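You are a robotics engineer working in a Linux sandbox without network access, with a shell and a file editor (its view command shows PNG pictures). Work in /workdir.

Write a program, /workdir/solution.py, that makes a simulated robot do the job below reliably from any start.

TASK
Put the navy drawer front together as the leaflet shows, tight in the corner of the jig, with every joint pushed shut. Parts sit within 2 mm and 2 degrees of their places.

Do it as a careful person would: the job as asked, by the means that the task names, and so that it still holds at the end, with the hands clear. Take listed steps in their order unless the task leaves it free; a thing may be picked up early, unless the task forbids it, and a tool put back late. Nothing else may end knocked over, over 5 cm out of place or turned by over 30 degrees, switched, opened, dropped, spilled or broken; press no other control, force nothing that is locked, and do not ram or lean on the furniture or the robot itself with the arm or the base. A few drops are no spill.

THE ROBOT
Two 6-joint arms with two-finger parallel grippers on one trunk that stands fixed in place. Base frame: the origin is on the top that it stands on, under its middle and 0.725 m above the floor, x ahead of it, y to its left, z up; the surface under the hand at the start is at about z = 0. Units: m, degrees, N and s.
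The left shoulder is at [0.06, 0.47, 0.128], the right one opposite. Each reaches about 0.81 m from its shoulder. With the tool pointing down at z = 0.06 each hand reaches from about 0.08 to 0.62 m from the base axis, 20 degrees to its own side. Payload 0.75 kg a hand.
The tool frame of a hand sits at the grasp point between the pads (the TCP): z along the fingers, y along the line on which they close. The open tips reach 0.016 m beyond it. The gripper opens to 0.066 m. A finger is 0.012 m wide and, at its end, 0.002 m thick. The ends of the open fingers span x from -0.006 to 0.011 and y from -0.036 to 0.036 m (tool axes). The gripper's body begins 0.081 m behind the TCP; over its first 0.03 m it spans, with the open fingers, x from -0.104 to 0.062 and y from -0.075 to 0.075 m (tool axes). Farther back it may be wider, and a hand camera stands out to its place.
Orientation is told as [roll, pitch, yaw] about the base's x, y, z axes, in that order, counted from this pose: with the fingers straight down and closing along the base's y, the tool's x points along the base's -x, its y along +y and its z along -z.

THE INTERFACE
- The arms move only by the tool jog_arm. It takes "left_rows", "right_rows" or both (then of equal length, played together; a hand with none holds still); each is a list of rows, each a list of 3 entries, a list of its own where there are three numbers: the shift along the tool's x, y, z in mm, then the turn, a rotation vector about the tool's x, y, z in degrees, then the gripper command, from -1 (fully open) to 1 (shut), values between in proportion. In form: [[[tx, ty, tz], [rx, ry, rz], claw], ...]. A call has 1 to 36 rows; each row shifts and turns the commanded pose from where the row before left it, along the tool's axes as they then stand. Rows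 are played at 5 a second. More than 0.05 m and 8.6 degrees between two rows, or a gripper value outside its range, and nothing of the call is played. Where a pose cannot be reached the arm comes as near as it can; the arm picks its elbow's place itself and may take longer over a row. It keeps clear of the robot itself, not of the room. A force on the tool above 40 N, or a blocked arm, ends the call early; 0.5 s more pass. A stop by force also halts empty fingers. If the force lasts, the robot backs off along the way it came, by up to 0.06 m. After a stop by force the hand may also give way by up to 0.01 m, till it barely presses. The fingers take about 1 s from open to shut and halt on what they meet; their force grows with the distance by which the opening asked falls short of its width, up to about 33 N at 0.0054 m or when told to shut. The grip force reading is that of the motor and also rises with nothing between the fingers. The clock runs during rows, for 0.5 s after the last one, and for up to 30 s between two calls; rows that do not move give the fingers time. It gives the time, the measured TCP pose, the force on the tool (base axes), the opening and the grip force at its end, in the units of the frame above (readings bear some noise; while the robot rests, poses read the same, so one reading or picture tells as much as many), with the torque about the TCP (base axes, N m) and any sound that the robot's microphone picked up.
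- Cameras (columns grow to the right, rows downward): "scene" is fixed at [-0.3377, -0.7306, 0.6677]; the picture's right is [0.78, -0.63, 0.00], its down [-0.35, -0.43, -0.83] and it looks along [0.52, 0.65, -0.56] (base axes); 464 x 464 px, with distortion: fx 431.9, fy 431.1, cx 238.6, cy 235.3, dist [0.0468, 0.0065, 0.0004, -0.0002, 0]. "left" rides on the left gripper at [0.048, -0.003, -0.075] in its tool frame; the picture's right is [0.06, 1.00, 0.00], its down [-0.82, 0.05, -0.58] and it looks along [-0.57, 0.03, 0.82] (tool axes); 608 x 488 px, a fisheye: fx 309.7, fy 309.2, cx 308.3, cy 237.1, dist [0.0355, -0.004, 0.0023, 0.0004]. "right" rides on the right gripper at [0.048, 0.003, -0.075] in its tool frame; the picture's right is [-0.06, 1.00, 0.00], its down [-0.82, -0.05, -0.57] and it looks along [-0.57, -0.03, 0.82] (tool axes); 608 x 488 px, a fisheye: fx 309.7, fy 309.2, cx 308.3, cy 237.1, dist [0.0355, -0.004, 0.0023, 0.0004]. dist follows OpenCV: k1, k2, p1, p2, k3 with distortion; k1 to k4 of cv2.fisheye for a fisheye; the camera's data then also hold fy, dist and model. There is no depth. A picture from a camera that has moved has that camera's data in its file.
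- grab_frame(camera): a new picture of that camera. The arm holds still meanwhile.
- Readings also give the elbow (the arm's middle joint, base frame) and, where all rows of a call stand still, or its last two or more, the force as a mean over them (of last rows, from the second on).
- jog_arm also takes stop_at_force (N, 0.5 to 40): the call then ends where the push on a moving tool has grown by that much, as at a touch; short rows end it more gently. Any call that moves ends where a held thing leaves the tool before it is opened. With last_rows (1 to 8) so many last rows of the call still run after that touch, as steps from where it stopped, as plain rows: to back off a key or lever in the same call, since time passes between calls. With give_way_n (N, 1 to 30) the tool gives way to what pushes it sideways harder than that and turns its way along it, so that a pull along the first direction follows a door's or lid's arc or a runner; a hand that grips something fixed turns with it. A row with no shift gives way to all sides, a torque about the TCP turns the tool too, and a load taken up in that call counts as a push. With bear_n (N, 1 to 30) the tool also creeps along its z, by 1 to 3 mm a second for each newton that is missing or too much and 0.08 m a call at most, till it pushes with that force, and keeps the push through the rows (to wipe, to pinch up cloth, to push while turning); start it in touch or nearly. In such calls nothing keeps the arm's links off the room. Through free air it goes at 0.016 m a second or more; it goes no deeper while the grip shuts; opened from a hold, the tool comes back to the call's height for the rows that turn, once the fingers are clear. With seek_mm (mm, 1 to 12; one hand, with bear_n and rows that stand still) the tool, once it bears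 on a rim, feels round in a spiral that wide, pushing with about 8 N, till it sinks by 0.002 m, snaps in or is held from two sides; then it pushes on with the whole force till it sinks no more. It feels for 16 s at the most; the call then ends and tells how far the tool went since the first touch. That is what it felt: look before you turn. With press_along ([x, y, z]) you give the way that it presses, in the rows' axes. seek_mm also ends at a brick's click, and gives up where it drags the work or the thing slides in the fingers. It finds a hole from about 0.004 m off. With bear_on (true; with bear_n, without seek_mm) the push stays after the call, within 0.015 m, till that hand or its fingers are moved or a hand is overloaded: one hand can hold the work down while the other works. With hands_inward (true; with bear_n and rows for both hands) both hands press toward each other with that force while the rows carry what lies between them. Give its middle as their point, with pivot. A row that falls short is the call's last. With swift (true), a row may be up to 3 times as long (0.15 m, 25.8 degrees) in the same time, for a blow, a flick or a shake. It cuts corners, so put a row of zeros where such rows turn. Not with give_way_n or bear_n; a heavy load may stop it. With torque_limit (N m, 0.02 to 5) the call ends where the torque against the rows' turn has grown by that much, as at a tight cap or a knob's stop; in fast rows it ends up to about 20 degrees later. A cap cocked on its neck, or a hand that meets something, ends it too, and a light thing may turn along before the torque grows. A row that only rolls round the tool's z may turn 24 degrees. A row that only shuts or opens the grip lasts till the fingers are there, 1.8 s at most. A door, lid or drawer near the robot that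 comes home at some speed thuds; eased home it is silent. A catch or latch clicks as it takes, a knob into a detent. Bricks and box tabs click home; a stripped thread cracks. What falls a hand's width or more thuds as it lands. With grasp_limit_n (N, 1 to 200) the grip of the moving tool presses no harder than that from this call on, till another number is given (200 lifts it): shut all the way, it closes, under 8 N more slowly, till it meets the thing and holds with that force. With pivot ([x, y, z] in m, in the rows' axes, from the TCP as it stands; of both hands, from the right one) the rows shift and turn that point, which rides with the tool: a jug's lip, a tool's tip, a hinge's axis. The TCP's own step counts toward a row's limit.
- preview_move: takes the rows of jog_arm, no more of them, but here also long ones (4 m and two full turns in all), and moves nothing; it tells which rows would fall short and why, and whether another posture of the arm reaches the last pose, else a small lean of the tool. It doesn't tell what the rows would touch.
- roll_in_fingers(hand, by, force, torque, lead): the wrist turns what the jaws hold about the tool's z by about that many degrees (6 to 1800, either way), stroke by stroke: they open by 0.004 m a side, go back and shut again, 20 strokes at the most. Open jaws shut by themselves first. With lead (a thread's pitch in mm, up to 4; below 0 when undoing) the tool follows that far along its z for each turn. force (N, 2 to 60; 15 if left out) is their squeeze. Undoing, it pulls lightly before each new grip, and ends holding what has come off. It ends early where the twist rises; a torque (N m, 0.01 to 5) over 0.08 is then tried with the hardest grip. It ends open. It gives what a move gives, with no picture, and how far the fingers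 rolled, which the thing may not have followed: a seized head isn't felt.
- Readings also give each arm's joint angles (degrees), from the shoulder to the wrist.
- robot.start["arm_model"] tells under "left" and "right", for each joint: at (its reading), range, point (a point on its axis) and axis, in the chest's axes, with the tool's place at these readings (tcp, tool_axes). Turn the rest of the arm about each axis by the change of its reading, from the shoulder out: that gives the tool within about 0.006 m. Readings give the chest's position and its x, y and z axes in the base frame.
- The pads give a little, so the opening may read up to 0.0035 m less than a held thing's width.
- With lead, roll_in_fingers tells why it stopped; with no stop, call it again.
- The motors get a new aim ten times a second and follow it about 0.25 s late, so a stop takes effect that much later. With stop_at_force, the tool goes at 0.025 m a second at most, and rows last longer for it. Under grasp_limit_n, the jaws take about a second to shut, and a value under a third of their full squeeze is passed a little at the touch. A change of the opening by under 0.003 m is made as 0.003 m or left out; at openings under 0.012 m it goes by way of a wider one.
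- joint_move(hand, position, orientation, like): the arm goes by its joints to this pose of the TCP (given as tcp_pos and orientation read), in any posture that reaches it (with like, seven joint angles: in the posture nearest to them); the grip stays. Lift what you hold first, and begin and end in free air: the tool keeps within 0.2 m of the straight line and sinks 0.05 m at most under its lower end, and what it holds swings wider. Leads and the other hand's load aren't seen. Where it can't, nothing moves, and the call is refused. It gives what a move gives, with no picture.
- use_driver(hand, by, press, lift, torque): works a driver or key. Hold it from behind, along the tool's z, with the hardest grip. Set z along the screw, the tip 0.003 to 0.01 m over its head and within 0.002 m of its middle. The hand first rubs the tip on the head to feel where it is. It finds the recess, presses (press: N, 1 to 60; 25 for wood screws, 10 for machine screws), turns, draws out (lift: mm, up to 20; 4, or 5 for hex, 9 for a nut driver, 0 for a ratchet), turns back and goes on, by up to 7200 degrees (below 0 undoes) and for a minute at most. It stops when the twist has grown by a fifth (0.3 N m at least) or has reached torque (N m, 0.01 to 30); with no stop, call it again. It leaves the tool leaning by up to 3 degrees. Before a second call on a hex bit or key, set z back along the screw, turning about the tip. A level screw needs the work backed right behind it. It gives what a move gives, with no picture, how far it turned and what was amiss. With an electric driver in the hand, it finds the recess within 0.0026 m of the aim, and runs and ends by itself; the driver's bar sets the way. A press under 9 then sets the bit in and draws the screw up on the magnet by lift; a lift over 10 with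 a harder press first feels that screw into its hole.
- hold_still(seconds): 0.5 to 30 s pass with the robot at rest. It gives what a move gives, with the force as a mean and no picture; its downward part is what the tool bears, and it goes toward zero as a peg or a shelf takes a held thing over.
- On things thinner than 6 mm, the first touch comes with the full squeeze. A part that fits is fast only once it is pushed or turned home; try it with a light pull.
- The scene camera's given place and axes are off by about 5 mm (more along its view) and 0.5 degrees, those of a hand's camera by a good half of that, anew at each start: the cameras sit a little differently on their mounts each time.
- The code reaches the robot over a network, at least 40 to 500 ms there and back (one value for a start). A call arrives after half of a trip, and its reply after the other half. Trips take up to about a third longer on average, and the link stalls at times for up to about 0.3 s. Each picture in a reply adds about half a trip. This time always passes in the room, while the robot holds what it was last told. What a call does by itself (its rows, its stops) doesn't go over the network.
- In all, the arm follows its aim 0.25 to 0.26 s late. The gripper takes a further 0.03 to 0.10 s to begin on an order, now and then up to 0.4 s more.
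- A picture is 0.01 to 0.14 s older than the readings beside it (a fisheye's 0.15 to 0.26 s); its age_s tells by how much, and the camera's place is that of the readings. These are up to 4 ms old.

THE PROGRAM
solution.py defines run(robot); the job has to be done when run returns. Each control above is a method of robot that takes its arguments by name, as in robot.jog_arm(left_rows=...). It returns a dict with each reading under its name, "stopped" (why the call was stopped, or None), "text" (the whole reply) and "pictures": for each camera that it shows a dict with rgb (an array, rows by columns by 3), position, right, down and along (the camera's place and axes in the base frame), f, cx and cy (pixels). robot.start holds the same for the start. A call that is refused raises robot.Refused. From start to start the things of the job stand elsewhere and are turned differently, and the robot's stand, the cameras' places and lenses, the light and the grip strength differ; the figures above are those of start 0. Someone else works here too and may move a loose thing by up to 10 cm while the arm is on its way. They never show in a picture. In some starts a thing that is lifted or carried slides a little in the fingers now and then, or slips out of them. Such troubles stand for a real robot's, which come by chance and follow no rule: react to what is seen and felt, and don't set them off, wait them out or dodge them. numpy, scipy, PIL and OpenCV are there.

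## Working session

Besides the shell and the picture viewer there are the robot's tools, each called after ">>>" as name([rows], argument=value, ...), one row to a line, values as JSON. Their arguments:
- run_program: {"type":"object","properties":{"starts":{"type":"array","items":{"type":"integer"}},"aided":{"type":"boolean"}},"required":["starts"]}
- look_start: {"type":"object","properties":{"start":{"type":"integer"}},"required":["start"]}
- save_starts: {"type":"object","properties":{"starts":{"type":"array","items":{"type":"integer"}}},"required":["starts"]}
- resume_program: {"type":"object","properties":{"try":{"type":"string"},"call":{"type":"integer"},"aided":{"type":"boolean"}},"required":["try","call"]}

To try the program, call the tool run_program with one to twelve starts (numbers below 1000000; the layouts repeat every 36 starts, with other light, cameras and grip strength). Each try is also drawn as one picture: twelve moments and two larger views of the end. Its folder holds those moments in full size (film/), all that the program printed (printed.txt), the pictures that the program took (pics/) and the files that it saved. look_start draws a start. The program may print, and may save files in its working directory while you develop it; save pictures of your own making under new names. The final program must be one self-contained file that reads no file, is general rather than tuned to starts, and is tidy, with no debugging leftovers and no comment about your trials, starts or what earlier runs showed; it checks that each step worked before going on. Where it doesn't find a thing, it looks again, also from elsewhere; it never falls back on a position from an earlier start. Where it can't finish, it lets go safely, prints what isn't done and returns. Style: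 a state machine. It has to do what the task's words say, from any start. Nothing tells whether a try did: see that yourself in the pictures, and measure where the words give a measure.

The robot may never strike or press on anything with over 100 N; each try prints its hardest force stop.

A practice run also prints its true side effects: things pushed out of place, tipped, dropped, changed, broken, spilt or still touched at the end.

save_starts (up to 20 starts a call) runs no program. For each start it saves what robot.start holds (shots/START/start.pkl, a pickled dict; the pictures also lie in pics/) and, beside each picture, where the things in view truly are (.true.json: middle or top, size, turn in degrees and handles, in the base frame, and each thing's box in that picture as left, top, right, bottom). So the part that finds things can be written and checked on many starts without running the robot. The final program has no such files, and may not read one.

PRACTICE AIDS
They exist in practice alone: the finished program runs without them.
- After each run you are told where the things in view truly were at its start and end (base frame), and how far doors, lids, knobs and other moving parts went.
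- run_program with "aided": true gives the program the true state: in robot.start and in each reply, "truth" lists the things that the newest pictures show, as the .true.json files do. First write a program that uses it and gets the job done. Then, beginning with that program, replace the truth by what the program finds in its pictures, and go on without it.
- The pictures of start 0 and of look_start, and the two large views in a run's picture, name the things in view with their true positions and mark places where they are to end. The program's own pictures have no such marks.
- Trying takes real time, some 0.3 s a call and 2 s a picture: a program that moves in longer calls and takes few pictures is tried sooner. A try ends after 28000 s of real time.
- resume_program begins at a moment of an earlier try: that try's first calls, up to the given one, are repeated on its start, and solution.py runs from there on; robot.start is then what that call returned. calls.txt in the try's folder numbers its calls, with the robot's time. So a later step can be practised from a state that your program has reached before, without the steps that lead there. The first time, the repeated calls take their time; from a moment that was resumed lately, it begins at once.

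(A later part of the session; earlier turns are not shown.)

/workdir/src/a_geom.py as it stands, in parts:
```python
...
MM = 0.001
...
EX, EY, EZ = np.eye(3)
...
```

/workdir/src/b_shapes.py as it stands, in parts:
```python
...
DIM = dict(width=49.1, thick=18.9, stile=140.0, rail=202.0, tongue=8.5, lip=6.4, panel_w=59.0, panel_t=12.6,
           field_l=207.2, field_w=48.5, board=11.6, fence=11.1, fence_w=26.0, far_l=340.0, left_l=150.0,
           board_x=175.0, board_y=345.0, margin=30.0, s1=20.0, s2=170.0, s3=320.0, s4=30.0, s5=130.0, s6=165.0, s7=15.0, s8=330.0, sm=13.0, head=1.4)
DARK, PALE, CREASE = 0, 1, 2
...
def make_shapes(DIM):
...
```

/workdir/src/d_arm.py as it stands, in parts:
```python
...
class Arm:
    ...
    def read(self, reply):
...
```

```bash
cd /workdir && cat src/b_shapes.py src/c_view.py
```

```text
# ---------------------------------------------------------------- shapes
# A part's frame lies in the middle of its underside, x along it, the groove on +y.
# The jig's frame lies on the bench under the inner corner, x ahead, y to the left.

DIM = dict(width=49.1, thick=18.9, stile=140.0, rail=202.0, tongue=8.5, lip=6.4, panel_w=59.0, panel_t=12.6,
           field_l=207.2, field_w=48.5, board=11.6, fence=11.1, fence_w=26.0, far_l=340.0, left_l=150.0,
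           board_x=175.0, board_y=345.0, margin=30.0, s1=20.0, s2=170.0, s3=320.0, s4=30.0, s5=130.0, s6=165.0, s7=15.0, s8=330.0, sm=13.0, head=1.4)

DARK, PALE, CREASE = 0, 1, 2


class Shape:
    """Solid boxes, the edges that show in pictures, and screw heads."""

    def __init__(self, name, length=0.0, width=0.0, height=0.0):
        self.name, self.length, self.width, self.height = name, length, width, height
        self.navy_length, self.navy_width = length, width
        self.solids, self.navy, self.edges, self.screws = [], [], [], np.zeros((0, 3))

    def solid(self, low, high, navy=False):
        self.solids.append((np.array(low, float), np.array(high, float)))
        self.navy.append(navy)

    def edge(self, a, b, inward, look, facing=(), weight=1.0):
        """It shows when the camera lies on the positive side of all the `facing` normals."""
        self.edges.append((np.array(a, float), np.array(b, float), np.array(inward, float), look, facing, weight))

    def navy_block(self, tenon=0.0):
        """`tenon` is the height of a tenon's top, on which the block's ends then stand."""
        hx, hy, top = self.length / 2, self.width / 2, self.height
        self.solid((-hx, -hy, 0), (hx, hy, top), True)
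        for sign in (-1, 1):
            for out, a, b in ((sign * EY, np.array([-hx, sign * hy, 0]), np.array([hx, sign * hy, 0])),
                              (sign * EX, np.array([sign * hx, -hy, 0]), np.array([sign * hx, hy, 0]))):
                self.edge(a + top * EZ, b + top * EZ, -out, DARK, (-out,))
                self.edge(a + top * EZ, b + top * EZ, -out, CREASE, (out,), 0.5)
                if tenon and out[0]:
                    a, b = a + tenon * EZ, b + tenon * EZ - DIM["tongue"] * MM * EY
                self.edge(a, b, EZ, DARK, (out,), 0.7)
            for side in (-1, 1):
                foot = np.array([sign * hx, side * hy, 0])
                if not tenon and side < 0:
                    self.edge(foot, foot + top * EZ, -sign * EX, DARK, (side * EY, -sign * EX))
                    self.edge(foot, foot + top * EZ, -side * EY, DARK, (-side * EY, sign * EX))

    def top_face(self, x0, x1, y0, y1, z, look, sides="nfrl", weight=1.0):
        for key, a, b, inward in (("n", (x0, y0, z), (x0, y1, z), EX), ("f", (x1, y0, z), (x1, y1, z), -EX),
                                  ("r", (x0, y0, z), (x1, y0, z), EY), ("l", (x0, y1, z), (x1, y1, z), -EY)):
            if key in sides:
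                self.edge(a, b, inward, look, (), weight)


def make_shapes(DIM):
    d = {k: v * MM for k, v in DIM.items()}
    stile = Shape("stile", d["stile"], d["width"], d["thick"])
    stile.navy_block()
    rail = Shape("rail", d["rail"], d["width"], d["thick"])
    rail.navy_block(d["panel_t"])
    reach = d["rail"] / 2 + d["tongue"]
    rail.solid((-reach, -d["width"] / 2, d["lip"]), (reach, d["width"] / 2 - d["tongue"], d["panel_t"]))
    panel = Shape("panel", 2 * reach, d["panel_w"], d["panel_t"])
    panel.solid((-reach, -d["panel_w"] / 2, d["lip"]), (reach, d["panel_w"] / 2, d["panel_t"]))
    panel.solid((-d["field_l"] / 2, -d["field_w"] / 2, d["lip"]), (d["field_l"] / 2, d["field_w"] / 2, d["panel_t"]), True)
    panel.solid((-d["rail"] / 2, d["tongue"] - d["panel_w"] / 2, 0), (d["rail"] / 2, d["panel_w"] / 2 - d["tongue"], d["lip"]))
    panel.top_face(-d["field_l"] / 2, d["field_l"] / 2, -d["field_w"] / 2, d["field_w"] / 2, d["panel_t"], DARK)
    panel.navy_length, panel.navy_width = d["field_l"], d["field_w"]
    jig = Shape("jig")
    z0, z1, w = d["board"], d["board"] + d["fence"], d["fence_w"]
    jig.solid((-d["board_x"], -d["board_y"], 0), (d["margin"], d["margin"], z0))
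    jig.solid((0, -d["far_l"], z0), (w, 0, z1))
    jig.solid((-d["left_l"], 0, z0), (w, w, z1))
    jig.top_face(0, w, -d["far_l"], 0, z1, PALE, "nfr")
    jig.top_face(-d["left_l"], 0, 0, w, z1, PALE, "nrl")
    jig.top_face(0, w, 0, w, z1, PALE, "fl")
    jig.top_face(-d["board_x"], 0, -d["board_y"], w, z0, PALE, "nr", 0.7)
    m = d["sm"]
    jig.screws = np.array([(m, -d["s1"], z1), (m, -d["s2"], z1), (m, -d["s3"], z1), (-d["s4"], m, z1), (-d["s5"], m, z1),
                           (-d["s6"], d["s7"], z0), (-d["s6"], -d["s8"], z0)]) + d["head"] * EZ
    return stile, rail, panel, jig


STILE, RAIL, PANEL, JIG = make_shapes(DIM)


class Body:
    """A shape at a pose T. `sigma` is how far a fit may move it, along and about its own axes; None holds it fixed."""

    def __init__(self, shape, T, sigma=None):
        self.shape, self.T, self.sigma = shape, T, sigma
        self.groove_known = shape is PANEL
        self.rows = self.error = self.good = self.spread = None     # edge points and doubt, from the last fit
        self.seen, self.support = 0, 0.0
        self.found = self.missed = False
        self.target = None                                          # its place, once it lies in the jig
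        self.measured = np.zeros(2, bool)                           # in x and y, since the last push
        self.pushes = np.zeros(2, int)

    def distance(self, points):
        local = apply(inverse(self.T), points)
        return np.min([box_distance(local, low, high) for low, high in self.shape.solids], axis=0)


# ---------------------------------------------------------------- pictures

# The outline of a finger in tool axes; y counts outward from its pad.
FINGER = np.array([(17.8, 22.6, -29.2), (8.6, 0.8, 18.8), (-1.2, 0.2, 17.3), (-26.2, 7.0, -52.7)]) * MM
FINGER_COVER = [np.array(points) * MM for points in (
    [(22.4, 33.5, -53.2), (8.6, 0.8, 18.8), (-1.2, 0.2, 17.3), (-28, 6.8, -55), (-30, 6, -80), (-30, 60, -80)],
    [(26, 7, -44.6), (26, 60, -44.6), (-10, 60, -80), (-10, 20, -60)])]


def finger_points(outline, opening, side):
    return (outline + opening / 2 * EY) * (1, side, 1)


def sample(image, uv):
    uv = np.asarray(uv, np.float32)
    if not uv.size:
        return np.zeros(uv.shape[:-1] + image.shape[2:], image.dtype)
    grid = uv.reshape(len(uv), -1, 2)
    out = cv2.remap(image, grid[..., 0], grid[..., 1], cv2.INTER_LINEAR, borderMode=cv2.BORDER_CONSTANT)
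    return out.reshape(uv.shape[:-1] + image.shape[2:])


def find_steps(image, uv, normal, reach):
    """Along each normal, within `reach` pixels: where the image rises most, and by how much."""
    along = np.arange(-reach - 1.5, reach + 1.51, 0.5)
    line = uv[:, None] + along[None, :, None] * normal[:, None]
    across = normal[:, None, ::-1] * (-1, 1)
    profile = sum(sample(image, line + k * across) for k in (-1.5, 0, 1.5)) / 3
    rise, along = profile[:, 4:] - profile[:, :-4], along[2:-2]
    best = np.argmax((rise * np.exp(-0.5 * (along / (1.2 * reach)) ** 2))[:, 1:-1], axis=1) + 1
    a, b, c = (rise[np.arange(len(best)), best + k] for k in (-1, 0, 1))
    return along[best] + 0.5 * np.clip(0.5 * (a - c) / np.minimum(a - 2 * b + c, -1e-6), -1, 1), b


def blocked(eye, points, bodies, navy_only=False):
    """Which lines from the eye to the points run through a body."""
    hit = np.zeros(len(points), bool)
    for body in bodies:
        back = inverse(body.T)
        start = apply(back, eye)
        way = apply(back, points) - start
        way[np.abs(way) < 1e-9] = 1e-9
        for (low, high), navy in zip(body.shape.solids, body.shape.navy):
            if navy or not navy_only:
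                t0, t1 = (low + 0.4 * MM - start) / way, (high - 0.4 * MM - start) / way
                enter, leave = np.minimum(t0, t1).max(1), np.maximum(t0, t1).min(1)
                hit |= (enter < leave) & (enter < 1) & (leave > 0)
    return hit


class View:
    """A hand camera's picture with its pose T in the room, as far as that is known."""

    def __init__(self, picture, mount, opening):
        self.focal = np.array([picture["f"], picture["fy"]])
        self.centre = np.array([picture["cx"], picture["cy"]])
        self.k = np.asarray(picture["dist"], float)
        self.rgb = np.asarray(picture["rgb"])
        self.colour = cv2.GaussianBlur(self.rgb.astype(np.float32), (0, 0), 0.7)
        self.T = np.eye(4)
        self.cover(mount, opening)
        red, green, blue = cv2.split(self.colour)
        bright = self.colour[(self.free > 0) & (red > 1.15 * blue + 5) & (red > 70)]
        self.wood = np.median(bright, axis=0) if len(bright) > 500 else np.array([175.0, 145.0, 115.0])
        red, green, blue = cv2.split((self.colour / self.wood).astype(np.float32))
        self.cool = cv2.GaussianBlur(np.log((blue + 0.08) / (red + 0.08)), (0, 0), 0.8)
        self.red, self.blue = red, blue
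        self.warm = 1.6 * red - blue
        self.looks = {DARK: self.warm, PALE: -blue, CREASE: -blue}

    def cover(self, mount, opening):
        """Mark the pixels that the fingers and the lens rim leave free."""
        free = np.zeros(self.rgb.shape[:2], np.uint8)
        cv2.circle(free, tuple(int(c) for c in self.centre), int(1.08 * self.focal[0]), 1, -1)
        for outline in FINGER_COVER:
            for side in (-1, 1):
                corners = finger_points(outline, opening, side)
                rim = np.concatenate([np.linspace(a, b, 12) for a, b in zip(corners, np.roll(corners, -1, 0))])
                cv2.fillPoly(free, [np.round(self.project(rim, mount)).astype(np.int32)], 0)
        free[-25:] = 0
        self.room = cv2.distanceTransform(np.pad(free, 1), cv2.DIST_L2, 3)[1:-1, 1:-1]
        self.free = (self.room > 4).astype(np.float32)

    def bend(self, angle):
        return 1 + angle ** 2 * np.polyval(self.k[::-1], angle ** 2)

    def project(self, points, T=None):
        local = apply(inverse(self.T if T is None else T), points)
        radius = np.hypot(local[..., 0], local[..., 1]) + 1e-12
        angle = np.minimum(np.arctan2(radius, local[..., 2]), 1.9)
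        return self.centre + self.focal * local[..., :2] * (angle * self.bend(angle) / radius)[..., None]

    def slopes(self, points, T=None):
        """The change of each point's pixel with its place: n x 2 x 3."""
        here = self.project(points, T)
        return np.stack([(self.project(points + 1e-5 * axis, T) - here) / 1e-5 for axis in np.eye(3)], -1)

    def top_view(self, image, frame, xs, ys, z):
        grid = np.stack(np.broadcast_arrays(xs[:, None], ys[None, :], z), -1)
        uv = self.project(apply(frame, grid))
        return sample(image, uv), sample(self.free, uv) > 0.99

    def outline(self, body, bodies, spacing=5.0):
        """Points on the body's edges that ought to show: place, outward normal in the picture, look, weight, edge."""
        eye = self.T[:3, 3]
        local_eye = apply(inverse(body.T), eye)
        found = []
        for number, (a, b, inward, look, facing, weight) in enumerate(body.shape.edges):
            coarse = self.project(apply(body.T, np.linspace(a, b, 9)))
            run = np.r_[0, np.cumsum(np.minimum(np.linalg.norm(np.diff(coarse, axis=0), axis=1), 300))]
            if run[-1] < 8:
                continue
            share = np.interp(np.linspace(3, run[-1] - 3, int(run[-1] / spacing) + 1), run, np.linspace(0, 1, 9))
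            points = a + share[:, None] * (b - a)
            sight = unit(local_eye - points)
            for normal in facing:
                under_groove = inward[2] and (normal[1] > 0 or normal[1] < 0 and not body.groove_known)
                keep = sight @ normal > (0.25 if look == CREASE else 0.4 if under_groove else 0)
                if look == CREASE:
                    keep &= ~blocked(eye, apply(body.T, points + normal * MM - 3 * MM * EZ), bodies)
                points, sight = points[keep], sight[keep]
            found.append(np.c_[points, np.tile(np.r_[unit(b - a), inward, look, weight, number], (len(points), 1))])
        found = np.concatenate(found) if found else np.zeros((0, 12))
        world = apply(body.T, found[:, :3])
        keep = (sample(self.room, self.project(world)) > 5) & ~blocked(eye, world, bodies)
        found, world = found[keep], world[keep]
        slopes = self.slopes(world)
        tangent, inward = (np.einsum("nij,nj->ni", slopes, found[:, k:k + 3] @ body.T[:3, :3].T) for k in (3, 6))
        normal = unit(tangent)[:, ::-1] * (-1, 1)
        normal *= -np.sign((normal * inward).sum(1))[:, None]
        gradient = np.einsum("ni,nij->nj", normal, slopes)
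        beside = world + 4 * gradient / (gradient ** 2).sum(1, keepdims=True)
        others = [other for other in bodies if other is not body]
        keep = (found[:, 9] != DARK) | ~blocked(eye, eye + 3 * (beside - eye), others, navy_only=True)
        keep &= (found[:, 9] == PALE) | ~blocked(eye, eye + 0.9 * (beside - eye), others)
        return found[keep, :3], normal[keep], found[keep, 9], found[keep, 10], found[keep, 11]

    def measure(self, body, bodies, reach):
        """Rows of: point on the body, pixel where it was seen, normal, weight (0 if it was not seen), edge."""
        points, normal, look, weight, edge = self.outline(body, bodies)
        uv = self.project(apply(body.T, points))
        for kind, least in ((DARK, 0.06), (PALE, 0.04), (CREASE, 0.025)):
            pick = np.flatnonzero(look == kind)
            if len(pick):
                shift, rise = find_steps(self.looks[kind], uv[pick], normal[pick], reach)
                uv[pick] += shift[:, None] * normal[pick]
                inner = uv[pick] - 3 * normal[pick]
                good = (rise > least) & (sample(self.room, uv[pick]) > 4)
                if kind == PALE:
                    good &= sample(self.red, inner) > 0.7
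                else:
                    good &= sample(self.warm, inner) < 0.22
                if kind == CREASE:
                    good &= sample(self.red, uv[pick] + 2 * normal[pick]) < 0.45
                weight[pick] *= good
        rows = np.c_[points, uv, normal, weight, edge]
        return np.r_[rows, self.measure_screws(body, bodies, reach)]

    def measure_screws(self, body, bodies, reach):
        rows = [np.zeros((0, 9))]
        for number, point in enumerate(body.shape.screws):
            world = apply(body.T, point[None])
            uv, slope = self.project(world), self.slopes(world)[0, :, :2]
            scale = np.linalg.svd(slope, compute_uv=False)
            if sample(self.room, uv)[0] < 4 + 4 * MM * scale[0] or scale[1] < 450 or blocked(self.T[:3, 3], world, bodies)[0]:
                continue
            span = min(reach / scale[1], 14 * MM) + 7 * MM
            steps = np.arange(-span, span, 0.5 * MM)
            patch, seen = self.top_view(self.cool, body.T, point[0] + steps, point[1] + steps, point[2])
            seen &= self.top_view(self.red, body.T, point[0] + steps, point[1] + steps, point[2])[0] > 0.3
            patch = np.where(seen, np.minimum(patch - np.median(patch), 0.3), 0).astype(np.float32)
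            blob = cv2.GaussianBlur(patch, (0, 0), 4) - cv2.GaussianBlur(patch, (0, 0), 9)
            i, j = np.unravel_index(np.argmax(blob), blob.shape)
            if blob[i, j] < 0.025 or min(i, j, len(steps) - 1 - i, len(steps) - 1 - j) < 10:
                continue
            mass = np.maximum(blob[i - 6:i + 7, j - 6:j + 7] - 0.6 * blob[i, j], 0)
            shift = [mass.sum(1) @ steps[i - 6:i + 7], mass.sum(0) @ steps[j - 6:j + 7], 0] / mass.sum()
            uv = self.project(apply(body.T, point + shift))
            rows.append([np.r_[point, uv, normal, 1.5, 100 + number] for normal in np.eye(2)])
        return np.concatenate(rows)

    def errors(self, body, rows):
        """Pixel errors of the rows, and their change with steps of the camera and of the body."""
        world = apply(body.T, rows[:, :3])
        error = ((self.project(world) - rows[:, 3:5]) * rows[:, 5:7]).sum(1)
        gradient = np.einsum("ni,nij->nj", rows[:, 5:7], self.slopes(world))
        by_camera = -np.c_[gradient, np.cross(world - self.T[:3, 3], gradient)]
        return error, by_camera, np.c_[gradient, np.cross(world - body.T[:3, 3], gradient)]


def camera_pose(picture):
    return pose(picture["position"], frame_of([picture["right"], picture["down"], picture["along"]]))


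def fit_mount(views, opening, nominal):
    """The camera's place on the hand, from the outline of the fingers."""
    shares = (np.linspace(0.3, 0.95, 14), np.linspace(0.2, 0.8, 5), np.linspace(0.05, 0.9, 16))
    points, tangents = [], []
    for side in (-1, 1):
        corners = finger_points(FINGER, opening, side)
        for a, b, share in zip(corners, corners[1:], shares):
            points += list(a + share[:, None] * (b - a))
            tangents += [side * unit(b - a)] * len(share)
    points, tangents = np.array(points), np.array(tangents)
    image = np.mean([np.minimum(view.red, 0.9) for view in views], axis=0)
    view, mount = views[0], nominal
    prior = 1 / np.r_[[3 * MM] * 3, [0.25 * DEG] * 3] ** 2
    for reach in (34, 24, 16, 10, 6, 4, 3):
        slopes = view.slopes(points, mount)
        normal = unit(np.einsum("nij,nj->ni", slopes, tangents))[:, ::-1] * (-1, 1)
        shift, rise = find_steps(image, view.project(points, mount), normal, reach)
        gradient = np.einsum("ni,nij->nj", normal, slopes)
        jacobian = -np.c_[gradient, np.cross(points - mount[:3, 3], gradient)]
        step = np.zeros(6)
        for _ in range(5):
            weight = (rise > 0.05) / (1 + ((jacobian @ step - shift) / (reach / 5)) ** 2)
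            step = np.linalg.solve(jacobian.T @ (jacobian * weight[:, None]) + np.diag(prior),
                                   jacobian.T @ (weight * shift) - prior * offset(mount, nominal))
        mount = nudged(mount, step)
    return mount, np.mean((rise > 0.05) & (np.abs(shift) < 1))


def fit(view, bodies, camera_doubt, reaches=(12, 8, 5, 3, 3), scenery=()):
    """Move the camera, and the bodies that have a sigma, till their edges lie on the picture's.

    Each body gets `seen` (edge points that ought to show, faint creases aside) and `support` (the share found in place)."""
    everything = list(bodies) + list(scenery)
    size = 6 * (1 + len(bodies))
    prior = np.zeros((size, size))
    prior[:6, :6] = np.linalg.inv(camera_doubt)
    for n, body in enumerate(bodies, 1):
        sigma = np.full(6, 1e-6) if body.sigma is None else body.sigma
        axes = np.kron(np.eye(2), body.T[:3, :3])
        prior[6 * n:6 * n + 6, 6 * n:6 * n + 6] = axes @ np.diag(1 / sigma ** 2) @ axes.T
    movers = [view] + list(bodies)
    starts = [mover.T for mover in movers]
    for reach in reaches:
        for body in bodies:
            body.rows = view.measure(body, everything, reach)
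        for softness in (reach / 2, reach / 4, reach / 6):
            normal = prior.copy()
            pull = prior @ np.concatenate([offset(mover.T, start) for mover, start in zip(movers, starts)])
            for n, body in enumerate(bodies, 1):
                error, by_camera, by_body = view.errors(body, body.rows)
                jacobian = np.c_[by_camera, by_body]
                weight = 0.25 * body.rows[:, 7] ** 2 / (1 + (error / max(softness, 0.7)) ** 2)
                index = np.r_[0:6, 6 * n:6 * n + 6]
                normal[np.ix_(index, index)] += jacobian.T @ (jacobian * weight[:, None])
                pull[index] += jacobian.T @ (weight * error)
            step = -np.linalg.solve(normal, pull)
            for n, mover in enumerate(movers):
                mover.T = nudged(mover.T, step[6 * n:6 * n + 6])
    spread = np.linalg.inv(normal)
    view.spread = spread[:6, :6]
    for n, body in enumerate(bodies, 1):
        body.spread = spread[6 * n:6 * n + 6, 6 * n:6 * n + 6]
        creases = [number for number, edge in enumerate(body.shape.edges) if edge[3] == CREASE]
        body.rows = body.rows[~np.isin(body.rows[:, 8], creases)]
        body.error = view.errors(body, body.rows)[0]
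        body.good = (np.abs(body.error) < 1.5) & (body.rows[:, 7] > 0)
        body.seen = len(body.rows)
        body.support = body.good.mean() if body.seen else 0.0


def find_jig(view):
    """The best match for the two pale fences in a view from above."""
    cell = 2.5 * MM
    xs, ys = np.arange(-0.1, 0.65, cell), np.arange(-0.55, 0.55, cell)
    width = int(round(DIM["fence_w"] * MM / cell))
    far, left = int(DIM["far_l"] * MM / cell), int(DIM["left_l"] * MM / cell)
    best = (-np.inf, None)
    for yaw in np.arange(-20, 20.1, 2) * DEG:
        frame = flat_pose(0, 0, 0, yaw)
        top, seen = view.top_view(view.blue, frame, xs, ys, (DIM["board"] + DIM["fence"]) * MM)
        top = cv2.blur(np.log(top + 0.05), (3, 3))
        score = 0
        for axis, length in ((0, far), (1, left)):
            def moved(image, by):
                return np.roll(image, by, axis)
            inside = np.minimum(moved(top, 2), moved(top, -2))
            ridge = np.clip(inside - np.maximum(moved(top, width - 2), moved(top, 2 - width)), -0.05, 0.15)
            ridge = (ridge * (seen & moved(seen, width) & moved(seen, -width))).astype(np.float32)
            size = (length, 3) if axis == 0 else (3, length)
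            total = cv2.blur(ridge, size) * length * (1 if axis == 0 else 1.5)
            score = score + np.roll(np.roll(total, length // 2, 1 - axis), -width // 2, axis)
        i, j = np.unravel_index(np.argmax(score), score.shape)
        if score[i, j] > best[0]:
            best = (score[i, j], frame @ pose((xs[i], ys[j], 0)))
    return best
```

```bash
cd /workdir && cat src/e_find.py
```

```text
# ---------------------------------------------------------------- finding things

def flat_sigma(shift, turn):
    return np.array([shift, shift, 1e-6, 1e-6, 1e-6, turn])


FLAT, TIPPED = flat_sigma(10 * MM, 4 * DEG), np.r_[10 * MM, 10 * MM, 3 * MM, 4 * DEG, 2 * DEG, 4 * DEG]


def sides_found(body):
    """The share of edge points found in place on each long side and each end; nan where too few can show."""
    points, shares = body.rows[:, :3], []
    on_end = np.abs(points[:, 0]) > body.shape.navy_length / 2 - 0.2 * MM
    for pick in [~on_end & (sign * points[:, 1] > 0) for sign in (1, -1)] + [on_end & (sign * points[:, 0] > 0) for sign in (1, -1)]:
        edges = [body.good[pick & (body.rows[:, 8] == edge)] for edge in np.unique(body.rows[pick, 8])]
        shares.append(max([good.mean() for good in edges if len(good) >= 4], default=np.nan))
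    return np.array(shares)


def lengthwise(body, ys, zs):
    """Points on lines that run the body's length at these y and z."""
    xs = np.linspace(-0.45, 0.45, 120) * body.shape.navy_length
    return apply(body.T, np.stack(np.broadcast_arrays(xs, np.c_[ys], np.c_[zs]), -1))


def face(view, image, body, ys, zs, scenery=()):
    """The image along such lines, where the view is free."""
    points = lengthwise(body, ys, zs)
    uv = view.project(points)
    return sample(image, uv)[:, (sample(view.free, uv).min(0) > 0.99) & ~blocked(view.T[:3, 3], points[0] - 1.5 * MM * EZ, scenery)]


def has_rim(view, body):
    """Whether a pale strip runs beside the navy face on both sides, as on the panel."""
    for side in (-1, 1):
        strips = face(view, view.blue, body, side * (body.shape.navy_width / 2 + np.array([3, 9]) * MM), body.shape.height)
        if strips.shape[1] < 20 or np.median(strips[0] - strips[1]) < 0.13:
            return False
    return True


def banding(view, body, scenery):
    """The long side that faces the camera, and how much warmer its middle band is: a groove shows bare wood."""
    side = np.sign(apply(inverse(body.T), view.T[:3, 3])[1])
    heights = np.array([(3, 4, 5), (8.5, 9.75, 11), (14, 15, 16)]) * MM
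    patch = np.log(face(view, view.colour, body, side * body.shape.width / 2, heights.ravel(), scenery) + 15)
    if patch.shape[1] < 30:
        return side, np.nan
    low, middle, high = (patch[..., 0] - patch[..., 2]).reshape(3, 3, -1).mean(1)
    return side, np.median(middle - (low + high) / 2)


def navy_spots(view, known):
    """Rough poses of bars of navy in the view, other than the known bodies, the clearest first."""
    cell, count = 3 * MM, 300
    steps = (np.arange(count) - count // 2) * cell
    frame = pose((*view.T[:2, 3], 0))
    navy = np.minimum(np.clip((view.cool - 0.3) / 0.15, -1, 1), np.clip((0.7 - view.red) / 0.1, -1, 1))
    top, seen = view.top_view(navy.astype(np.float32), frame, steps, steps, 10 * MM)
    top *= seen & (np.hypot(steps[:, None], steps) < 1.5 * view.T[2, 3])
    grid = apply(frame, np.stack(np.broadcast_arrays(steps[:, None], steps, 10 * MM), -1)).reshape(-1, 3)
    top[blocked(view.T[:3, 3], grid, known).reshape(top.shape)] = 0
    for _ in range(6):
        best = (0.45 * STILE.length * STILE.width / cell ** 2, None)
        for degrees in range(0, 180, 4):
            turn = cv2.getRotationMatrix2D((count // 2, count // 2), -degrees, 1)
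            turned = cv2.warpAffine(top, turn, (count, count))
            for shape in (STILE, RAIL):
                size = np.array([shape.width, shape.length]) // (2 * cell) * 2 + 1
                inner, outer = (cv2.boxFilter(image, -1, tuple(int(n) for n in size + grow), normalize=False)
                                for image, grow in ((turned, 0), (np.maximum(turned, 0), 8)))
                score = inner - 0.4 * (outer - cv2.boxFilter(np.maximum(turned, 0), -1, tuple(int(n) for n in size), normalize=False))
                i, j = np.unravel_index(np.argmax(score), score.shape)
                if score[i, j] > best[0]:
                    best = (score[i, j], shape, frame @ flat_pose(0, 0, 0, degrees * DEG) @ pose((steps[i], steps[j], 0)))
        if best[1] is None:
            return
        _, shape, T = best
        yield shape, T
        local = apply(inverse(T), grid).reshape(count, count, 3)
        top[(np.abs(local[..., 0]) < shape.length / 2 + 6 * MM) & (np.abs(local[..., 1]) < shape.width / 2 + 6 * MM)] = -0.5


def resting(shape, T, bodies):
    """The pose in which a part at T's place lies on the bench and these bodies."""
    T = flat_pose(*T[:2, 3], 0, yaw_of(T))
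    feet = np.array([(x, y, low[2]) for low, high in shape.solids for x in np.linspace(low[0] + 3 * MM, high[0] - 3 * MM, 25)
                     for y in np.linspace(low[1] + 3 * MM, high[1] - 3 * MM, 7)])
    ground = np.zeros(len(feet))
    for body in bodies:
        local = apply(inverse(body.T) @ T, feet)[:, :2]
        for low, high in body.shape.solids:
            under = ((local > low[:2]) & (local < high[:2])).all(1)
            ground[under] = np.maximum(ground[under], body.T[2, 3] + high[2])
    pitch, roll, height = linprog((0, 0, 1), -np.c_[feet[:, :2], np.ones(len(feet))], feet[:, 2] - ground, bounds=(None, None)).x
    return T @ pose(height * EZ, rot((np.arctan(roll), -np.arctan(pitch), 0)))


def whole(view, part):
    """Whether all of the part is in view and its outline was found; one side may be too slanted or lie on other navy."""
    middles = apply(part.T, np.array([EY, -EY, EX, -EX]) * (part.shape.navy_length, part.shape.navy_width, 0) / 2)
    sides, in_view = sides_found(part), sample(view.room, view.project(middles)) > 10
    excused = np.isnan(sides) & in_view & np.r_[True, True, [part.T[2, 3] > (DIM["board"] + 1) * MM] * 2]
    return part.support > 0.7 and ((sides > 0.5) | excused).all() and not excused[:2].all() and not excused[2:].all()


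def identify(view, shape, T, scenery):
    """The part at a navy spot, if the view shows its outline; else None. It may lie on the scenery, flat or tipped."""
    camera, fits = view.T, []
    tries = 3 if any(body.distance(T[None, :3, 3])[0] < shape.length / 2 for body in scenery) else 1
    for shape in ([STILE] if shape is STILE else [PANEL, RAIL]):
        for height in (0, DIM["board"] * MM, 24 * MM)[:tries]:
            rise = (height + shape.height - 10 * MM) / (camera[2, 3] - 10 * MM)
            guess = pose(np.r_[(camera - T)[:2, 3] * rise / 2, height]) @ T
            for sigma in (FLAT, TIPPED, FLAT)[:tries]:
                part = Body(shape, guess, sigma)
                fit(view, [part], view.doubt, (14, 9, 6, 4, 3), scenery)
                guess = resting(shape, part.T, scenery)
                if whole(view, part) and has_rim(view, part) == (shape is PANEL):
                    afloat = min(2, np.abs(offset(guess, part.T)[2:5] / (3 * MM, 4 * DEG, 4 * DEG)).max())
                    misfit = np.mean(np.minimum(np.abs(part.error), 1.5)) + 0.15 * afloat + 0.1 * (sigma is TIPPED)
                    part.sigma = FLAT if part.T[2, 2] > 0.9999 and afloat < 0.2 else TIPPED
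                    fits.append((misfit, len(fits), part))
                view.T = camera
    return min(fits)[2] if fits else None


def find_leaflet(views):
    """The pose of the middle of the leaflet's foot line, which is white behind and wood in front, or None."""
    cell = 4 * MM
    xs, ys = np.arange(-0.02, 0.40, cell), np.arange(-0.85, 0.55, cell)
    best = (8, None)
    for yaw in np.arange(-21, 21.1, 3) * DEG:
        frame, total, count = flat_pose(0, -0.15, 0, yaw) @ pose((0, 0.15, 0)), 0, 0
        for view in views:
            white = np.minimum(np.clip((view.cool - 0.17) / 0.1, -1, 1), np.clip((view.red - 0.6) / 0.2, -1, 1))
            top, seen = view.top_view(white.astype(np.float32), frame, xs, ys, 0)
            total, count = total + top * seen, count + seen
        white = (total / np.maximum(count, 1)).astype(np.float32)
        line, ends = (cv2.boxFilter(white, -1, (int(length / cell), 3), normalize=False) / 3 for length in (LEAFLET_LENGTH, 1.3 * LEAFLET_LENGTH))
        score = np.roll(2 * line - ends, -2, 0) - np.roll(line, 2, 0)
        score[xs < DIM["fence_w"] * MM + 3 * cell] = 0
        i, j = np.unravel_index(np.argmax(score[:-3]), score.shape)
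        if score[i, j] > best[0]:
            best = (score[i, j], frame @ pose((xs[i], ys[j], 0)))
    return best[1]


# ---------------------------------------------------------------- keeping clear

LEAFLET_LENGTH, LEAFLET_DEPTH, LEAFLET_HEIGHT = 0.42, 0.193, 0.265
HAND = [(np.array(low) * MM, np.array(high) * MM) for low, high in (
    ((-106, -77, -200), (66, 77, -79)), ((-30, -62, -79), (28, 62, -30)), ((-14, -45, -30), (16, 45, 17)))]


def crowding(T, gap, bodies):
    """How deep the backs of the fingers would reach into these bodies, in all; their tips count most."""
    backs = np.array([(x - 0.2 * up * np.sign(-x), side * (gap / 2 / MM + 3 + 0.45 * up), 17 - up)
                      for x in (-3, 10) for side in (-1, 1) for up in (0, 8, 16)]) * MM
    depth = 1.5 * MM - np.min([body.distance(apply(T, backs)) for body in bodies], axis=0)
    return np.maximum(depth, 0) @ np.tile([3, 1, 0.5], 4) / 4


class Room:
    """What the hands must not meet, as balls: the robot's mast and arm stands and the leaflet; and the wall behind."""

    def __init__(self, arms, leaflet):
        shoulders = np.array([arm.points[0] for arm in arms])
        found = np.array([apply(arm.frame, arm.points[0]) for arm in arms])
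        across = found[0] - found[1]
        turn = rot(np.arctan2(-across[0], across[1]) * EZ)
        self.base, self.leaflet = pose((found - shoulders @ turn.T).mean(0) * (1, 1, 0), turn), leaflet
        balls = [(0, 0, z, 0.052 - 0.2 * z) for z in (0.02, 0.05, 0.08)]
        balls += [(-0.3 * (z - 0.07), 0, z, 0.022) for z in np.arange(0.11, 0.5, 0.02)]
        balls += [(x, y, z, 0.055 if z > 0 else 0.13) for x, y, _ in shoulders for z in (-0.04, *np.arange(0.04, 0.21, 0.02))]
        balls = np.array(balls)
        balls[:, :3] = apply(self.base, balls[:, :3])
        sheet = [(LEAFLET_DEPTH / 2 * (1 + slope), y, LEAFLET_HEIGHT * (1 - abs(slope)), 0.008)
                 for slope in np.linspace(-1, 1, 21) for y in np.linspace(-0.5, 0.5, 15) * LEAFLET_LENGTH]
        sheet = np.array(sheet)
        sheet[:, :3] = apply(leaflet, sheet[:, :3])
        self.balls = np.r_[balls, sheet]
        self.wall = apply(leaflet, (LEAFLET_DEPTH, 0, 0))[0]

    def is_open(self, T):
        """Whether a spot lies on the open bench: ahead of the robot, and not in or behind the leaflet."""
        x, y = (inverse(self.leaflet) @ T)[:2, 3]
        hidden = x > -0.01 and abs(y) < LEAFLET_LENGTH / 2 + 0.3 * x
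        return not hidden and (inverse(self.base) @ T)[0, 3] > 0.03 and self.clearance(T, [np.zeros((2, 3))]) > -0.015

    def clearance(self, T, boxes):
        local = apply(inverse(T), self.balls[:, :3])
        least = np.inf
        for low, high in boxes:
            distance = box_distance(local, low, high) - self.balls[:, 3]
            farthest = T[0, 3] + np.maximum(T[0, :3] * low, T[0, :3] * high).sum()
            least = min(least, distance.min(), self.wall - farthest)
        return least
```

```bash
cd /workdir && python3 - <<'E'
p='src/b_shapes.py';s=open(p).read()
s=s.replace("""           board_x=175.0, board_y=345.0, margin=30.0, s1=20.0, s2=170.0, s3=320.0, s4=30.0, s5=130.0, s6=165.0, s7=15.0, s8=330.0, sm=13.0, head=1.4)
""","""           board_x=175.0, board_y=345.0, margin=30.0, screw_head=1.4)                   # mm
FENCE_SCREWS = [(13, -20), (13, -170), (13, -320), (-30, 13), (-130, 13)]
BOARD_SCREWS = [(-165, 15), (-165, -330)]
""")
s=s.replace("""    m = d["sm"]
    jig.screws = np.array([(m, -d["s1"], z1), (m, -d["s2"], z1), (m, -d["s3"], z1), (-d["s4"], m, z1), (-d["s5"], m, z1),
                           (-d["s6"], d["s7"], z0), (-d["s6"], -d["s8"], z0)]) + d["head"] * EZ
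""","""    jig.screws = np.array([(x * MM, y * MM, z + d["screw_head"]) for screws, z in ((FENCE_SCREWS, z1), (BOARD_SCREWS, z0))
                           for x, y in screws])
""")
s=s.replace("def make_shapes(DIM):","def make_shapes():").replace("make_shapes(DIM)","make_shapes()")
s=s.replace("DARK, PALE, CREASE = 0, 1, 2\n","DARK, PALE, CREASE = 0, 1, 2        # how an edge looks: navy on wood, fence on board, navy on navy\n")
open(p,'w').write(s)
p='src/c_view.py';s=open(p).read()
s=s.rstrip('\n')+'\n'
open(p,'w').write(s)
E
python3 dev/build.py dev/hook.py && python3 - <<'E'
import sys
a={};exec(open('/workdir/src_bak17/a_geom.py').read()+open('/workdir/src_bak17/b_shapes.py').read(),a)
b={};exec(open('/workdir/src/a_geom.py').read()+open('/workdir/src/b_shapes.py').read(),b)
print(abs(a['JIG'].screws-b['JIG'].screws).max())
E
python3 -m pyflakes --version 2>&1 | head -1
```

```text
1733 lines
0.0
python3.13: No module named pyflakes
```

>>> run_program(starts=[233,269,305,216,234,238,246,247,242,243,244,249])

```text
start 233: the program ran to its end; ended at 730 s after 407 calls; force stops 0; side effects: none; picture: runs/018_start233/film.png
truly, at the start (base frame, m): short stile middle [0.209, -0.469, 0.01], turned -95.0 degrees; short stile middle [0.387, 0.268, 0.01], turned 155.0 degrees; long rail middle [0.454, 0.428, 0.01], turned -20.0 degrees; long rail middle [0.335, -0.264, 0.01], turned -5.0 degrees; center panel middle [0.413, -0.367, 0.006], turned -2.0 degrees; leaflet middle [0.62, -0.062, 0.133], turned -84.0 degrees
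truly, at the end (base frame, m): short stile middle [0.34, -0.135, 0.022], turned 0.0 degrees; short stile middle [0.34, 0.116, 0.022], turned -180.0 degrees; long rail middle [0.386, -0.01, 0.022], turned 90.0 degrees; long rail middle [0.295, -0.01, 0.022], turned -90.0 degrees; center panel middle [0.341, -0.009, 0.018], turned -90.0 degrees
The drawer front is together in the corner of the jig.

start 269: the program ran to its end; ended at 957 s after 564 calls; force stops 0; side effects: none; picture: runs/018_start269/film.png
truly, at the start (base frame, m): short stile middle [0.209, -0.469, 0.01], turned -95.0 degrees; short stile middle [0.387, 0.268, 0.01], turned 155.0 degrees; long rail middle [0.454, 0.428, 0.01], turned -20.0 degrees; long rail middle [0.335, -0.264, 0.01], turned -5.0 degrees; center panel middle [0.413, -0.367, 0.006], turned -2.0 degrees; leaflet middle [0.62, -0.062, 0.133], turned -84.0 degrees
truly, at the end (base frame, m): short stile middle [0.34, -0.135, 0.022], turned 0.0 degrees; short stile middle [0.34, 0.116, 0.022], turned 180.0 degrees; long rail middle [0.386, -0.01, 0.022], turned 90.0 degrees; long rail middle [0.296, -0.01, 0.022], turned -90.0 degrees; center panel middle [0.341, -0.009, 0.018], turned -90.0 degrees
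The drawer front is together in the corner of the jig.

start 305: the program ran to its end; ended at 657 s after 373 calls; force stops 0; side effects: none; picture: runs/018_start305/film.png
truly, at the start (base frame, m): short stile middle [0.209, -0.469, 0.01], turned -95.0 degrees; short stile middle [0.387, 0.268, 0.01], turned 155.0 degrees; long rail middle [0.454, 0.428, 0.01], turned -20.0 degrees; long rail middle [0.335, -0.264, 0.01], turned -5.0 degrees; center panel middle [0.413, -0.367, 0.006], turned -2.0 degrees; leaflet middle [0.62, -0.062, 0.133], turned -84.0 degrees
truly, at the end (base frame, m): short stile middle [0.34, -0.135, 0.022], turned 0.0 degrees; short stile middle [0.34, 0.116, 0.022], turned 180.0 degrees; long rail middle [0.385, -0.01, 0.022], turned 90.0 degrees; long rail middle [0.295, -0.01, 0.022], turned -90.0 degrees; center panel middle [0.34, -0.009, 0.018], turned 90.0 degrees
The drawer front is together in the corner of the jig.

start 216: the program ran to its end; ended at 629 s after 369 calls; force stops 0; side effects: none; picture: runs/018_start216/film.png
truly, at the start (base frame, m): short stile middle [0.281, -0.433, 0.01], turned -18.0 degrees; short stile middle [0.151, 0.254, 0.01], turned 6.0 degrees; long rail middle [0.37, 0.357, 0.01], turned 4.0 degrees; long rail middle [0.208, -0.205, 0.01], turned 2.0 degrees; center panel middle [0.147, -0.282, 0.006], turned 0.0 degrees; leaflet middle [0.463, -0.041, 0.133], turned -82.0 degrees
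truly, at the end (base frame, m): short stile middle [0.19, -0.085, 0.022], turned 0.0 degrees; short stile middle [0.19, 0.166, 0.022], turned -180.0 degrees; long rail middle [0.236, 0.04, 0.022], turned 90.0 degrees; long rail middle [0.145, 0.04, 0.022], turned -90.0 degrees; center panel middle [0.191, 0.041, 0.018], turned 90.0 degrees
The drawer front is together in the corner of the jig.

start 234: the program ran to its end; ended at 906 s after 433 calls; force stops 0; side effects: none; picture: runs/018_start234/film.png
truly, at the start (base frame, m): short stile middle [0.448, -0.532, 0.01], turned 57.0 degrees; short stile middle [0.374, 0.207, 0.01], turned 156.0 degrees; long rail middle [0.521, 0.319, 0.01], turned -11.0 degrees; long rail middle [0.397, -0.322, 0.01], turned -2.0 degrees; center panel middle [0.351, -0.406, 0.006], turned 0.0 degrees; leaflet middle [0.616, 0.014, 0.133], turned -95.0 degrees
truly, at the end (base frame, m): short stile middle [0.34, -0.186, 0.022], turned 0.0 degrees; short stile middle [0.34, 0.066, 0.022], turned -180.0 degrees; long rail middle [0.295, -0.06, 0.022], turned -90.0 degrees; long rail middle [0.386, -0.06, 0.022], turned 90.0 degrees; center panel middle [0.34, -0.059, 0.018], turned 90.0 degrees
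The drawer front is together in the corner of the jig.

start 238: the program ran to its end; ended at 589 s after 332 calls; force stops 0; side effects: none; picture: runs/018_start238/film.png
truly, at the start (base frame, m): short stile middle [0.29, -0.517, 0.01], turned 18.0 degrees; short stile middle [0.42, 0.21, 0.01], turned 16.0 degrees; long rail middle [0.202, 0.302, 0.01], turned -11.0 degrees; long rail middle [0.272, -0.323, 0.01], turned 1.0 degrees; center panel middle [0.305, -0.398, 0.006], turned 1.0 degrees; leaflet middle [0.561, -0.153, 0.133], turned -86.0 degrees
truly, at the end (base frame, m): short stile middle [0.29, -0.185, 0.022], turned 0.0 degrees; short stile middle [0.29, 0.066, 0.022], turned 180.0 degrees; long rail middle [0.336, -0.06, 0.022], turned 90.0 degrees; long rail middle [0.245, -0.06, 0.022], turned -90.0 degrees; center panel middle [0.291, -0.059, 0.018], turned 90.0 degrees; leaflet middle [0.561, -0.153, 0.133], turned -86.0 degrees
The drawer front is together in the corner of the jig.

start 246: the program ran to its end; ended at 701 s after 372 calls; force stops 0; side effects: none; picture: runs/018_start246/film.png
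truly, at the start (base frame, m): short stile middle [0.235, -0.519, 0.01], turned -122.0 degrees; short stile middle [0.402, 0.235, 0.01], turned -157.0 degrees; long rail middle [0.252, 0.352, 0.01], turned 176.0 degrees; long rail middle [0.336, -0.258, 0.01], turned -4.0 degrees; center panel middle [0.279, -0.367, 0.006], turned -2.0 degrees; leaflet middle [0.629, -0.111, 0.133], turned -86.0 degrees
truly, at the end (base frame, m): short stile middle [0.34, -0.136, 0.022], turned 0.0 degrees; short stile middle [0.34, 0.116, 0.022], turned -180.0 degrees; long rail middle [0.386, -0.01, 0.022], turned 90.0 degrees; long rail middle [0.295, -0.01, 0.022], turned -90.0 degrees; center panel middle [0.34, -0.009, 0.018], turned -90.0 degrees
The drawer front is together in the corner of the jig.

start 247: the program ran to its end; ended at 701 s after 348 calls; force stops 0; side effects: none; picture: runs/018_start247/film.png
truly, at the start (base frame, m): short stile middle [0.194, -0.403, 0.01], turned -84.0 degrees; short stile middle [0.278, 0.346, 0.01], turned 2.0 degrees; long rail middle [0.249, 0.502, 0.01], turned -41.0 degrees; long rail middle [0.179, -0.109, 0.01], turned -71.0 degrees; center panel middle [0.521, -0.276, 0.006], turned -61.0 degrees; leaflet middle [0.635, 0.067, 0.133], turned -86.0 degrees
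truly, at the end (base frame, m): short stile middle [0.34, -0.035, 0.022], turned 0.0 degrees; short stile middle [0.34, 0.216, 0.022], turned -180.0 degrees; long rail middle [0.386, 0.09, 0.022], turned 90.0 degrees; long rail middle [0.296, 0.09, 0.022], turned -90.0 degrees; center panel middle [0.341, 0.09, 0.018], turned -90.0 degrees
The drawer front is together in the corner of the jig.

start 242: the program ran to its end; ended at 603 s after 322 calls; force stops 0; side effects: none; picture: runs/018_start242/film.png
truly, at the start (base frame, m): short stile middle [0.391, -0.348, 0.01], turned -159.0 degrees; short stile middle [0.26, 0.319, 0.01], turned -166.0 degrees; long rail middle [0.239, 0.497, 0.01], turned -61.0 degrees; long rail middle [0.291, -0.16, 0.01], turned 3.0 degrees; center panel middle [0.384, -0.246, 0.006], turned 4.0 degrees; leaflet middle [0.594, 0.101, 0.133], turned -91.0 degrees
truly, at the end (base frame, m): short stile middle [0.34, -0.035, 0.022], turned 0.0 degrees; short stile middle [0.34, 0.216, 0.022], turned 180.0 degrees; long rail middle [0.386, 0.09, 0.022], turned 90.0 degrees; long rail middle [0.296, 0.09, 0.022], turned -90.0 degrees; center panel middle [0.341, 0.091, 0.018], turned 90.0 degrees
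The drawer front is together in the corner of the jig.

start 243: the program ran to its end; ended at 698 s after 397 calls; force stops 0; side effects: none; picture: runs/018_start243/film.png
truly, at the start (base frame, m): short stile middle [0.421, -0.405, 0.01], turned 89.0 degrees; short stile middle [0.322, 0.249, 0.01], turned -16.0 degrees; long rail middle [0.264, 0.386, 0.01], turned -158.0 degrees; long rail middle [0.324, -0.26, 0.01], turned 6.0 degrees; center panel middle [0.257, -0.355, 0.006], turned 3.0 degrees; leaflet middle [0.576, 0.08, 0.133], turned -92.0 degrees
truly, at the end (base frame, m): short stile middle [0.34, -0.135, 0.022], turned 0.0 degrees; short stile middle [0.34, 0.116, 0.022], turned -180.0 degrees; long rail middle [0.295, -0.01, 0.022], turned -90.0 degrees; long rail middle [0.385, -0.01, 0.022], turned 90.0 degrees; center panel middle [0.34, -0.01, 0.018], turned 90.0 degrees
The drawer front is together in the corner of the jig.

start 244: the program ran to its end; ended at 729 s after 377 calls; force stops 0; side effects: none; picture: runs/018_start244/film.png
truly, at the start (base frame, m): short stile middle [0.382, -0.367, 0.01], turned 173.0 degrees; short stile middle [0.363, 0.345, 0.01], turned 19.0 degrees; long rail middle [0.341, 0.537, 0.01], turned -42.0 degrees; long rail middle [0.298, -0.158, 0.01], turned 2.0 degrees; center panel middle [0.388, -0.265, 0.006], turned -1.0 degrees; leaflet middle [0.612, 0.1, 0.133], turned -99.0 degrees
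truly, at the end (base frame, m): short stile middle [0.34, -0.036, 0.022], turned 0.0 degrees; short stile middle [0.34, 0.216, 0.022], turned 180.0 degrees; long rail middle [0.385, 0.09, 0.022], turned 90.0 degrees; long rail middle [0.295, 0.09, 0.022], turned -90.0 degrees; center panel middle [0.34, 0.09, 0.018], turned 90.0 degrees
The drawer front is together in the corner of the jig.

start 249: the program ran to its end; ended at 723 s after 397 calls; force stops 0; side effects: none; picture: runs/018_start249/film.png
truly, at the start (base frame, m): short stile middle [0.228, -0.539, 0.01], turned 34.0 degrees; short stile middle [0.335, 0.254, 0.01], turned -27.0 degrees; long rail middle [0.288, 0.41, 0.01], turned 1.0 degrees; long rail middle [0.394, -0.248, 0.01], turned -2.0 degrees; center panel middle [0.464, -0.386, 0.006], turned 8.0 degrees; leaflet middle [0.625, -0.065, 0.133], turned -91.0 degrees
truly, at the end (base frame, m): short stile middle [0.34, -0.136, 0.022], turned 0.0 degrees; short stile middle [0.34, 0.116, 0.022], turned -180.0 degrees; long rail middle [0.386, -0.01, 0.022], turned 90.0 degrees; long rail middle [0.296, -0.01, 0.022], turned -90.0 degrees; center panel middle [0.341, -0.009, 0.018], turned 90.0 degrees
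The drawer front is together in the corner of the jig.
```

```bash
cd /workdir; for d in runs/018_*; do echo "## $d $(grep -c '^==' $d/log.txt) states"; grep -h "TROUBLE\|^drag\| bears\| wipes\| wiped\|^handy\|TEXT" $d/log.txt | cut -c1-170; done
```

```text
## runs/018_start216 78 states
TROUBLE 84 the part is not where it was
## runs/018_start233 95 states
TROUBLE 44 stopped in row 6 (left hand): the held thing left the tool; the commanded pose is now the measured one
TROUBLE 172 stopped in row 5 (right hand): the held thing left the tool; the commanded pose is now the measured one
  TEXT 332 ["right hand out of reach, approached as far as the arm can: row 2 (row 2: the arm would meet the robot's body; short by 0.005 m and 0.0 degrees)"]
  TEXT 334 ["right hand out of reach, approached as far as the arm can: row 2 (row 2: the arm would meet the robot's body; short by 0.008 m and 0.0 degrees)"]
  TEXT 336 ["right hand out of reach, approached as far as the arm can: row 1 (row 1: the arm would meet the robot's body; short by 0.006 m and 0.0 degrees)"]
TROUBLE 341 the fingers did not get down beside the part
drag (np.float64(-2.0), array([0.1, 0. , 0. ])) [-198.4 -610.7   37.7   -4.8]
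 bears [-1.2 -1.3  7.5]
 wipes [-5.9 -0.9  3.9]
 wiped [61.3 -0.5 -2. ] [1.5 0.3 0.2]
## runs/018_start234 107 states
TROUBLE 95 stopped in row 8 (right hand): the held thing left the tool; the commanded pose is now the measured one
TROUBLE 115 stopped in row 6 (right hand): the held thing left the tool; the commanded pose is now the measured one
TROUBLE 216 stopped in row 12 (right hand): the held thing left the tool; the commanded pose is now the measured one
drag (np.float64(-2.0), array([0. , 0.1, 0. ])) [111.2 231.1  37.7 104.3]
 bears [-5.3  2.4 10. ]
 wipes [-9.2 -2.8 10.2]
 wiped [30.7 45.6  0.2] [-4.6  0.9 -0.7]
TROUBLE 374 stopped in row 5 (right hand): the held thing left the tool; the commanded pose is now the measured one
## runs/018_start238 80 states
TROUBLE 40 the part is not where it was
TROUBLE 56 stopped in row 5 (left hand): the held thing left the tool; the commanded pose is now the measured one
## runs/018_start242 65 states
## runs/018_start243 83 states
TROUBLE 93 the part is not where it was
## runs/018_start244 72 states
## runs/018_start246 71 states
## runs/018_start247 67 states
## runs/018_start249 73 states
## runs/018_start269 140 states
TROUBLE 138 the far rail is not where it was put
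  TEXT 376 ["right hand out of reach, approached as far as the arm can: row 3 (row 3: the arm would meet the robot's body; short by 0.007 m and 0.0 degrees)"]
  TEXT 378 ["right hand out of reach, approached as far as the arm can: row 2 (row 2: the arm would meet the robot's body; short by 0.008 m and 0.0 degrees)"]
  TEXT 380 ["right hand out of reach, approached as far as the arm can: row 1 (row 1: the arm would meet the robot's body; short by 0.006 m and 0.0 degrees)"]
TROUBLE 385 the fingers did not get down beside the part
drag (np.float64(-2.0), array([0.1, 0. , 0. ])) [-196.1 -610.5   37.7   -4.9]
 bears [3.8 0.5 2.6]
 wipes [-4.   0.2 -0.9]
 wiped [60.9 -0.7 -1. ] [ 1.4  0.1 -2.8]
  TEXT 406 ["right hand out of reach, approached as far as the arm can: row 3 (row 3: the arm would meet the robot's body; short by 0.006 m and 0.0 degrees)"]
  TEXT 408 ["right hand out of reach, approached as far as the arm can: row 1 (row 1: the arm would meet the robot's body; short by 0.006 m and 0.0 degrees)"]
TROUBLE 413 the fingers did not get down beside the part
  TEXT 425 ["right hand out of reach, approached as far as the arm can: row 2 (row 2: the arm would meet the robot's body; short by 0.006 m and 1.0 degrees)"]
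  TEXT 427 ["right hand out of reach, approached as far as the arm can: row 1 (row 1: the arm would meet the robot's body; short by 0.005 m and 0.0 degrees)"]
TROUBLE 432 the fingers did not get down beside the part
drag (np.float64(-1.8940065393932286), array([ 0. , -0.1,  0. ])) [-185.7 -611.3   37.7   -9.4]
 bears [1.4 0.7 3.5]
 wipes [-4.2  0.1  1. ]
 wiped [ 27.9 -54.   -1.5] [-1.  -0.  -0.7]
  TEXT 456 ["right hand out of reach, approached as far as the arm can: row 1 (row 1: the arm would meet the robot's body; short by 0.006 m and 1.0 degrees)"]
TROUBLE 461 the fingers did not get down beside the part
  TEXT 473 ["right hand out of reach, approached as far as the arm can: row 3 (row 3: the arm would meet the robot's body; short by 0.006 m and 0.0 degrees)"]
  TEXT 475 ["right hand out of reach, approached as far as the arm can: row 1 (row 1: the arm would meet the robot's body; short by 0.006 m and 1.0 degrees)"]
TROUBLE 480 the fingers did not get down beside the part
drag (np.float64(-1.8866410804702531), array([ 0. , -0.1,  0. ])) [-180.9 -617.1   37.7   -9.1]
 bears [ 1.8 -0.1  8.5]
 wipes [-3.5  2.3 -0.1]
 wiped [ 30.  -53.   -2.6] [-1.2 -0.4 -0.5]
  TEXT 503 ["right hand out of reach, approached as far as the arm can: row 3 (row 3: the arm would meet the robot's body; short by 0.004 m and 0.0 degrees)"]
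TROUBLE 508 the fingers did not get down beside the part
## runs/018_start305 78 states
  TEXT 315 ["right hand out of reach, approached as far as the arm can: row 3 (row 3: the arm would meet the robot's body; short by 0.008 m and 0.0 degrees)"]
TROUBLE 316 the part is not where it was
```

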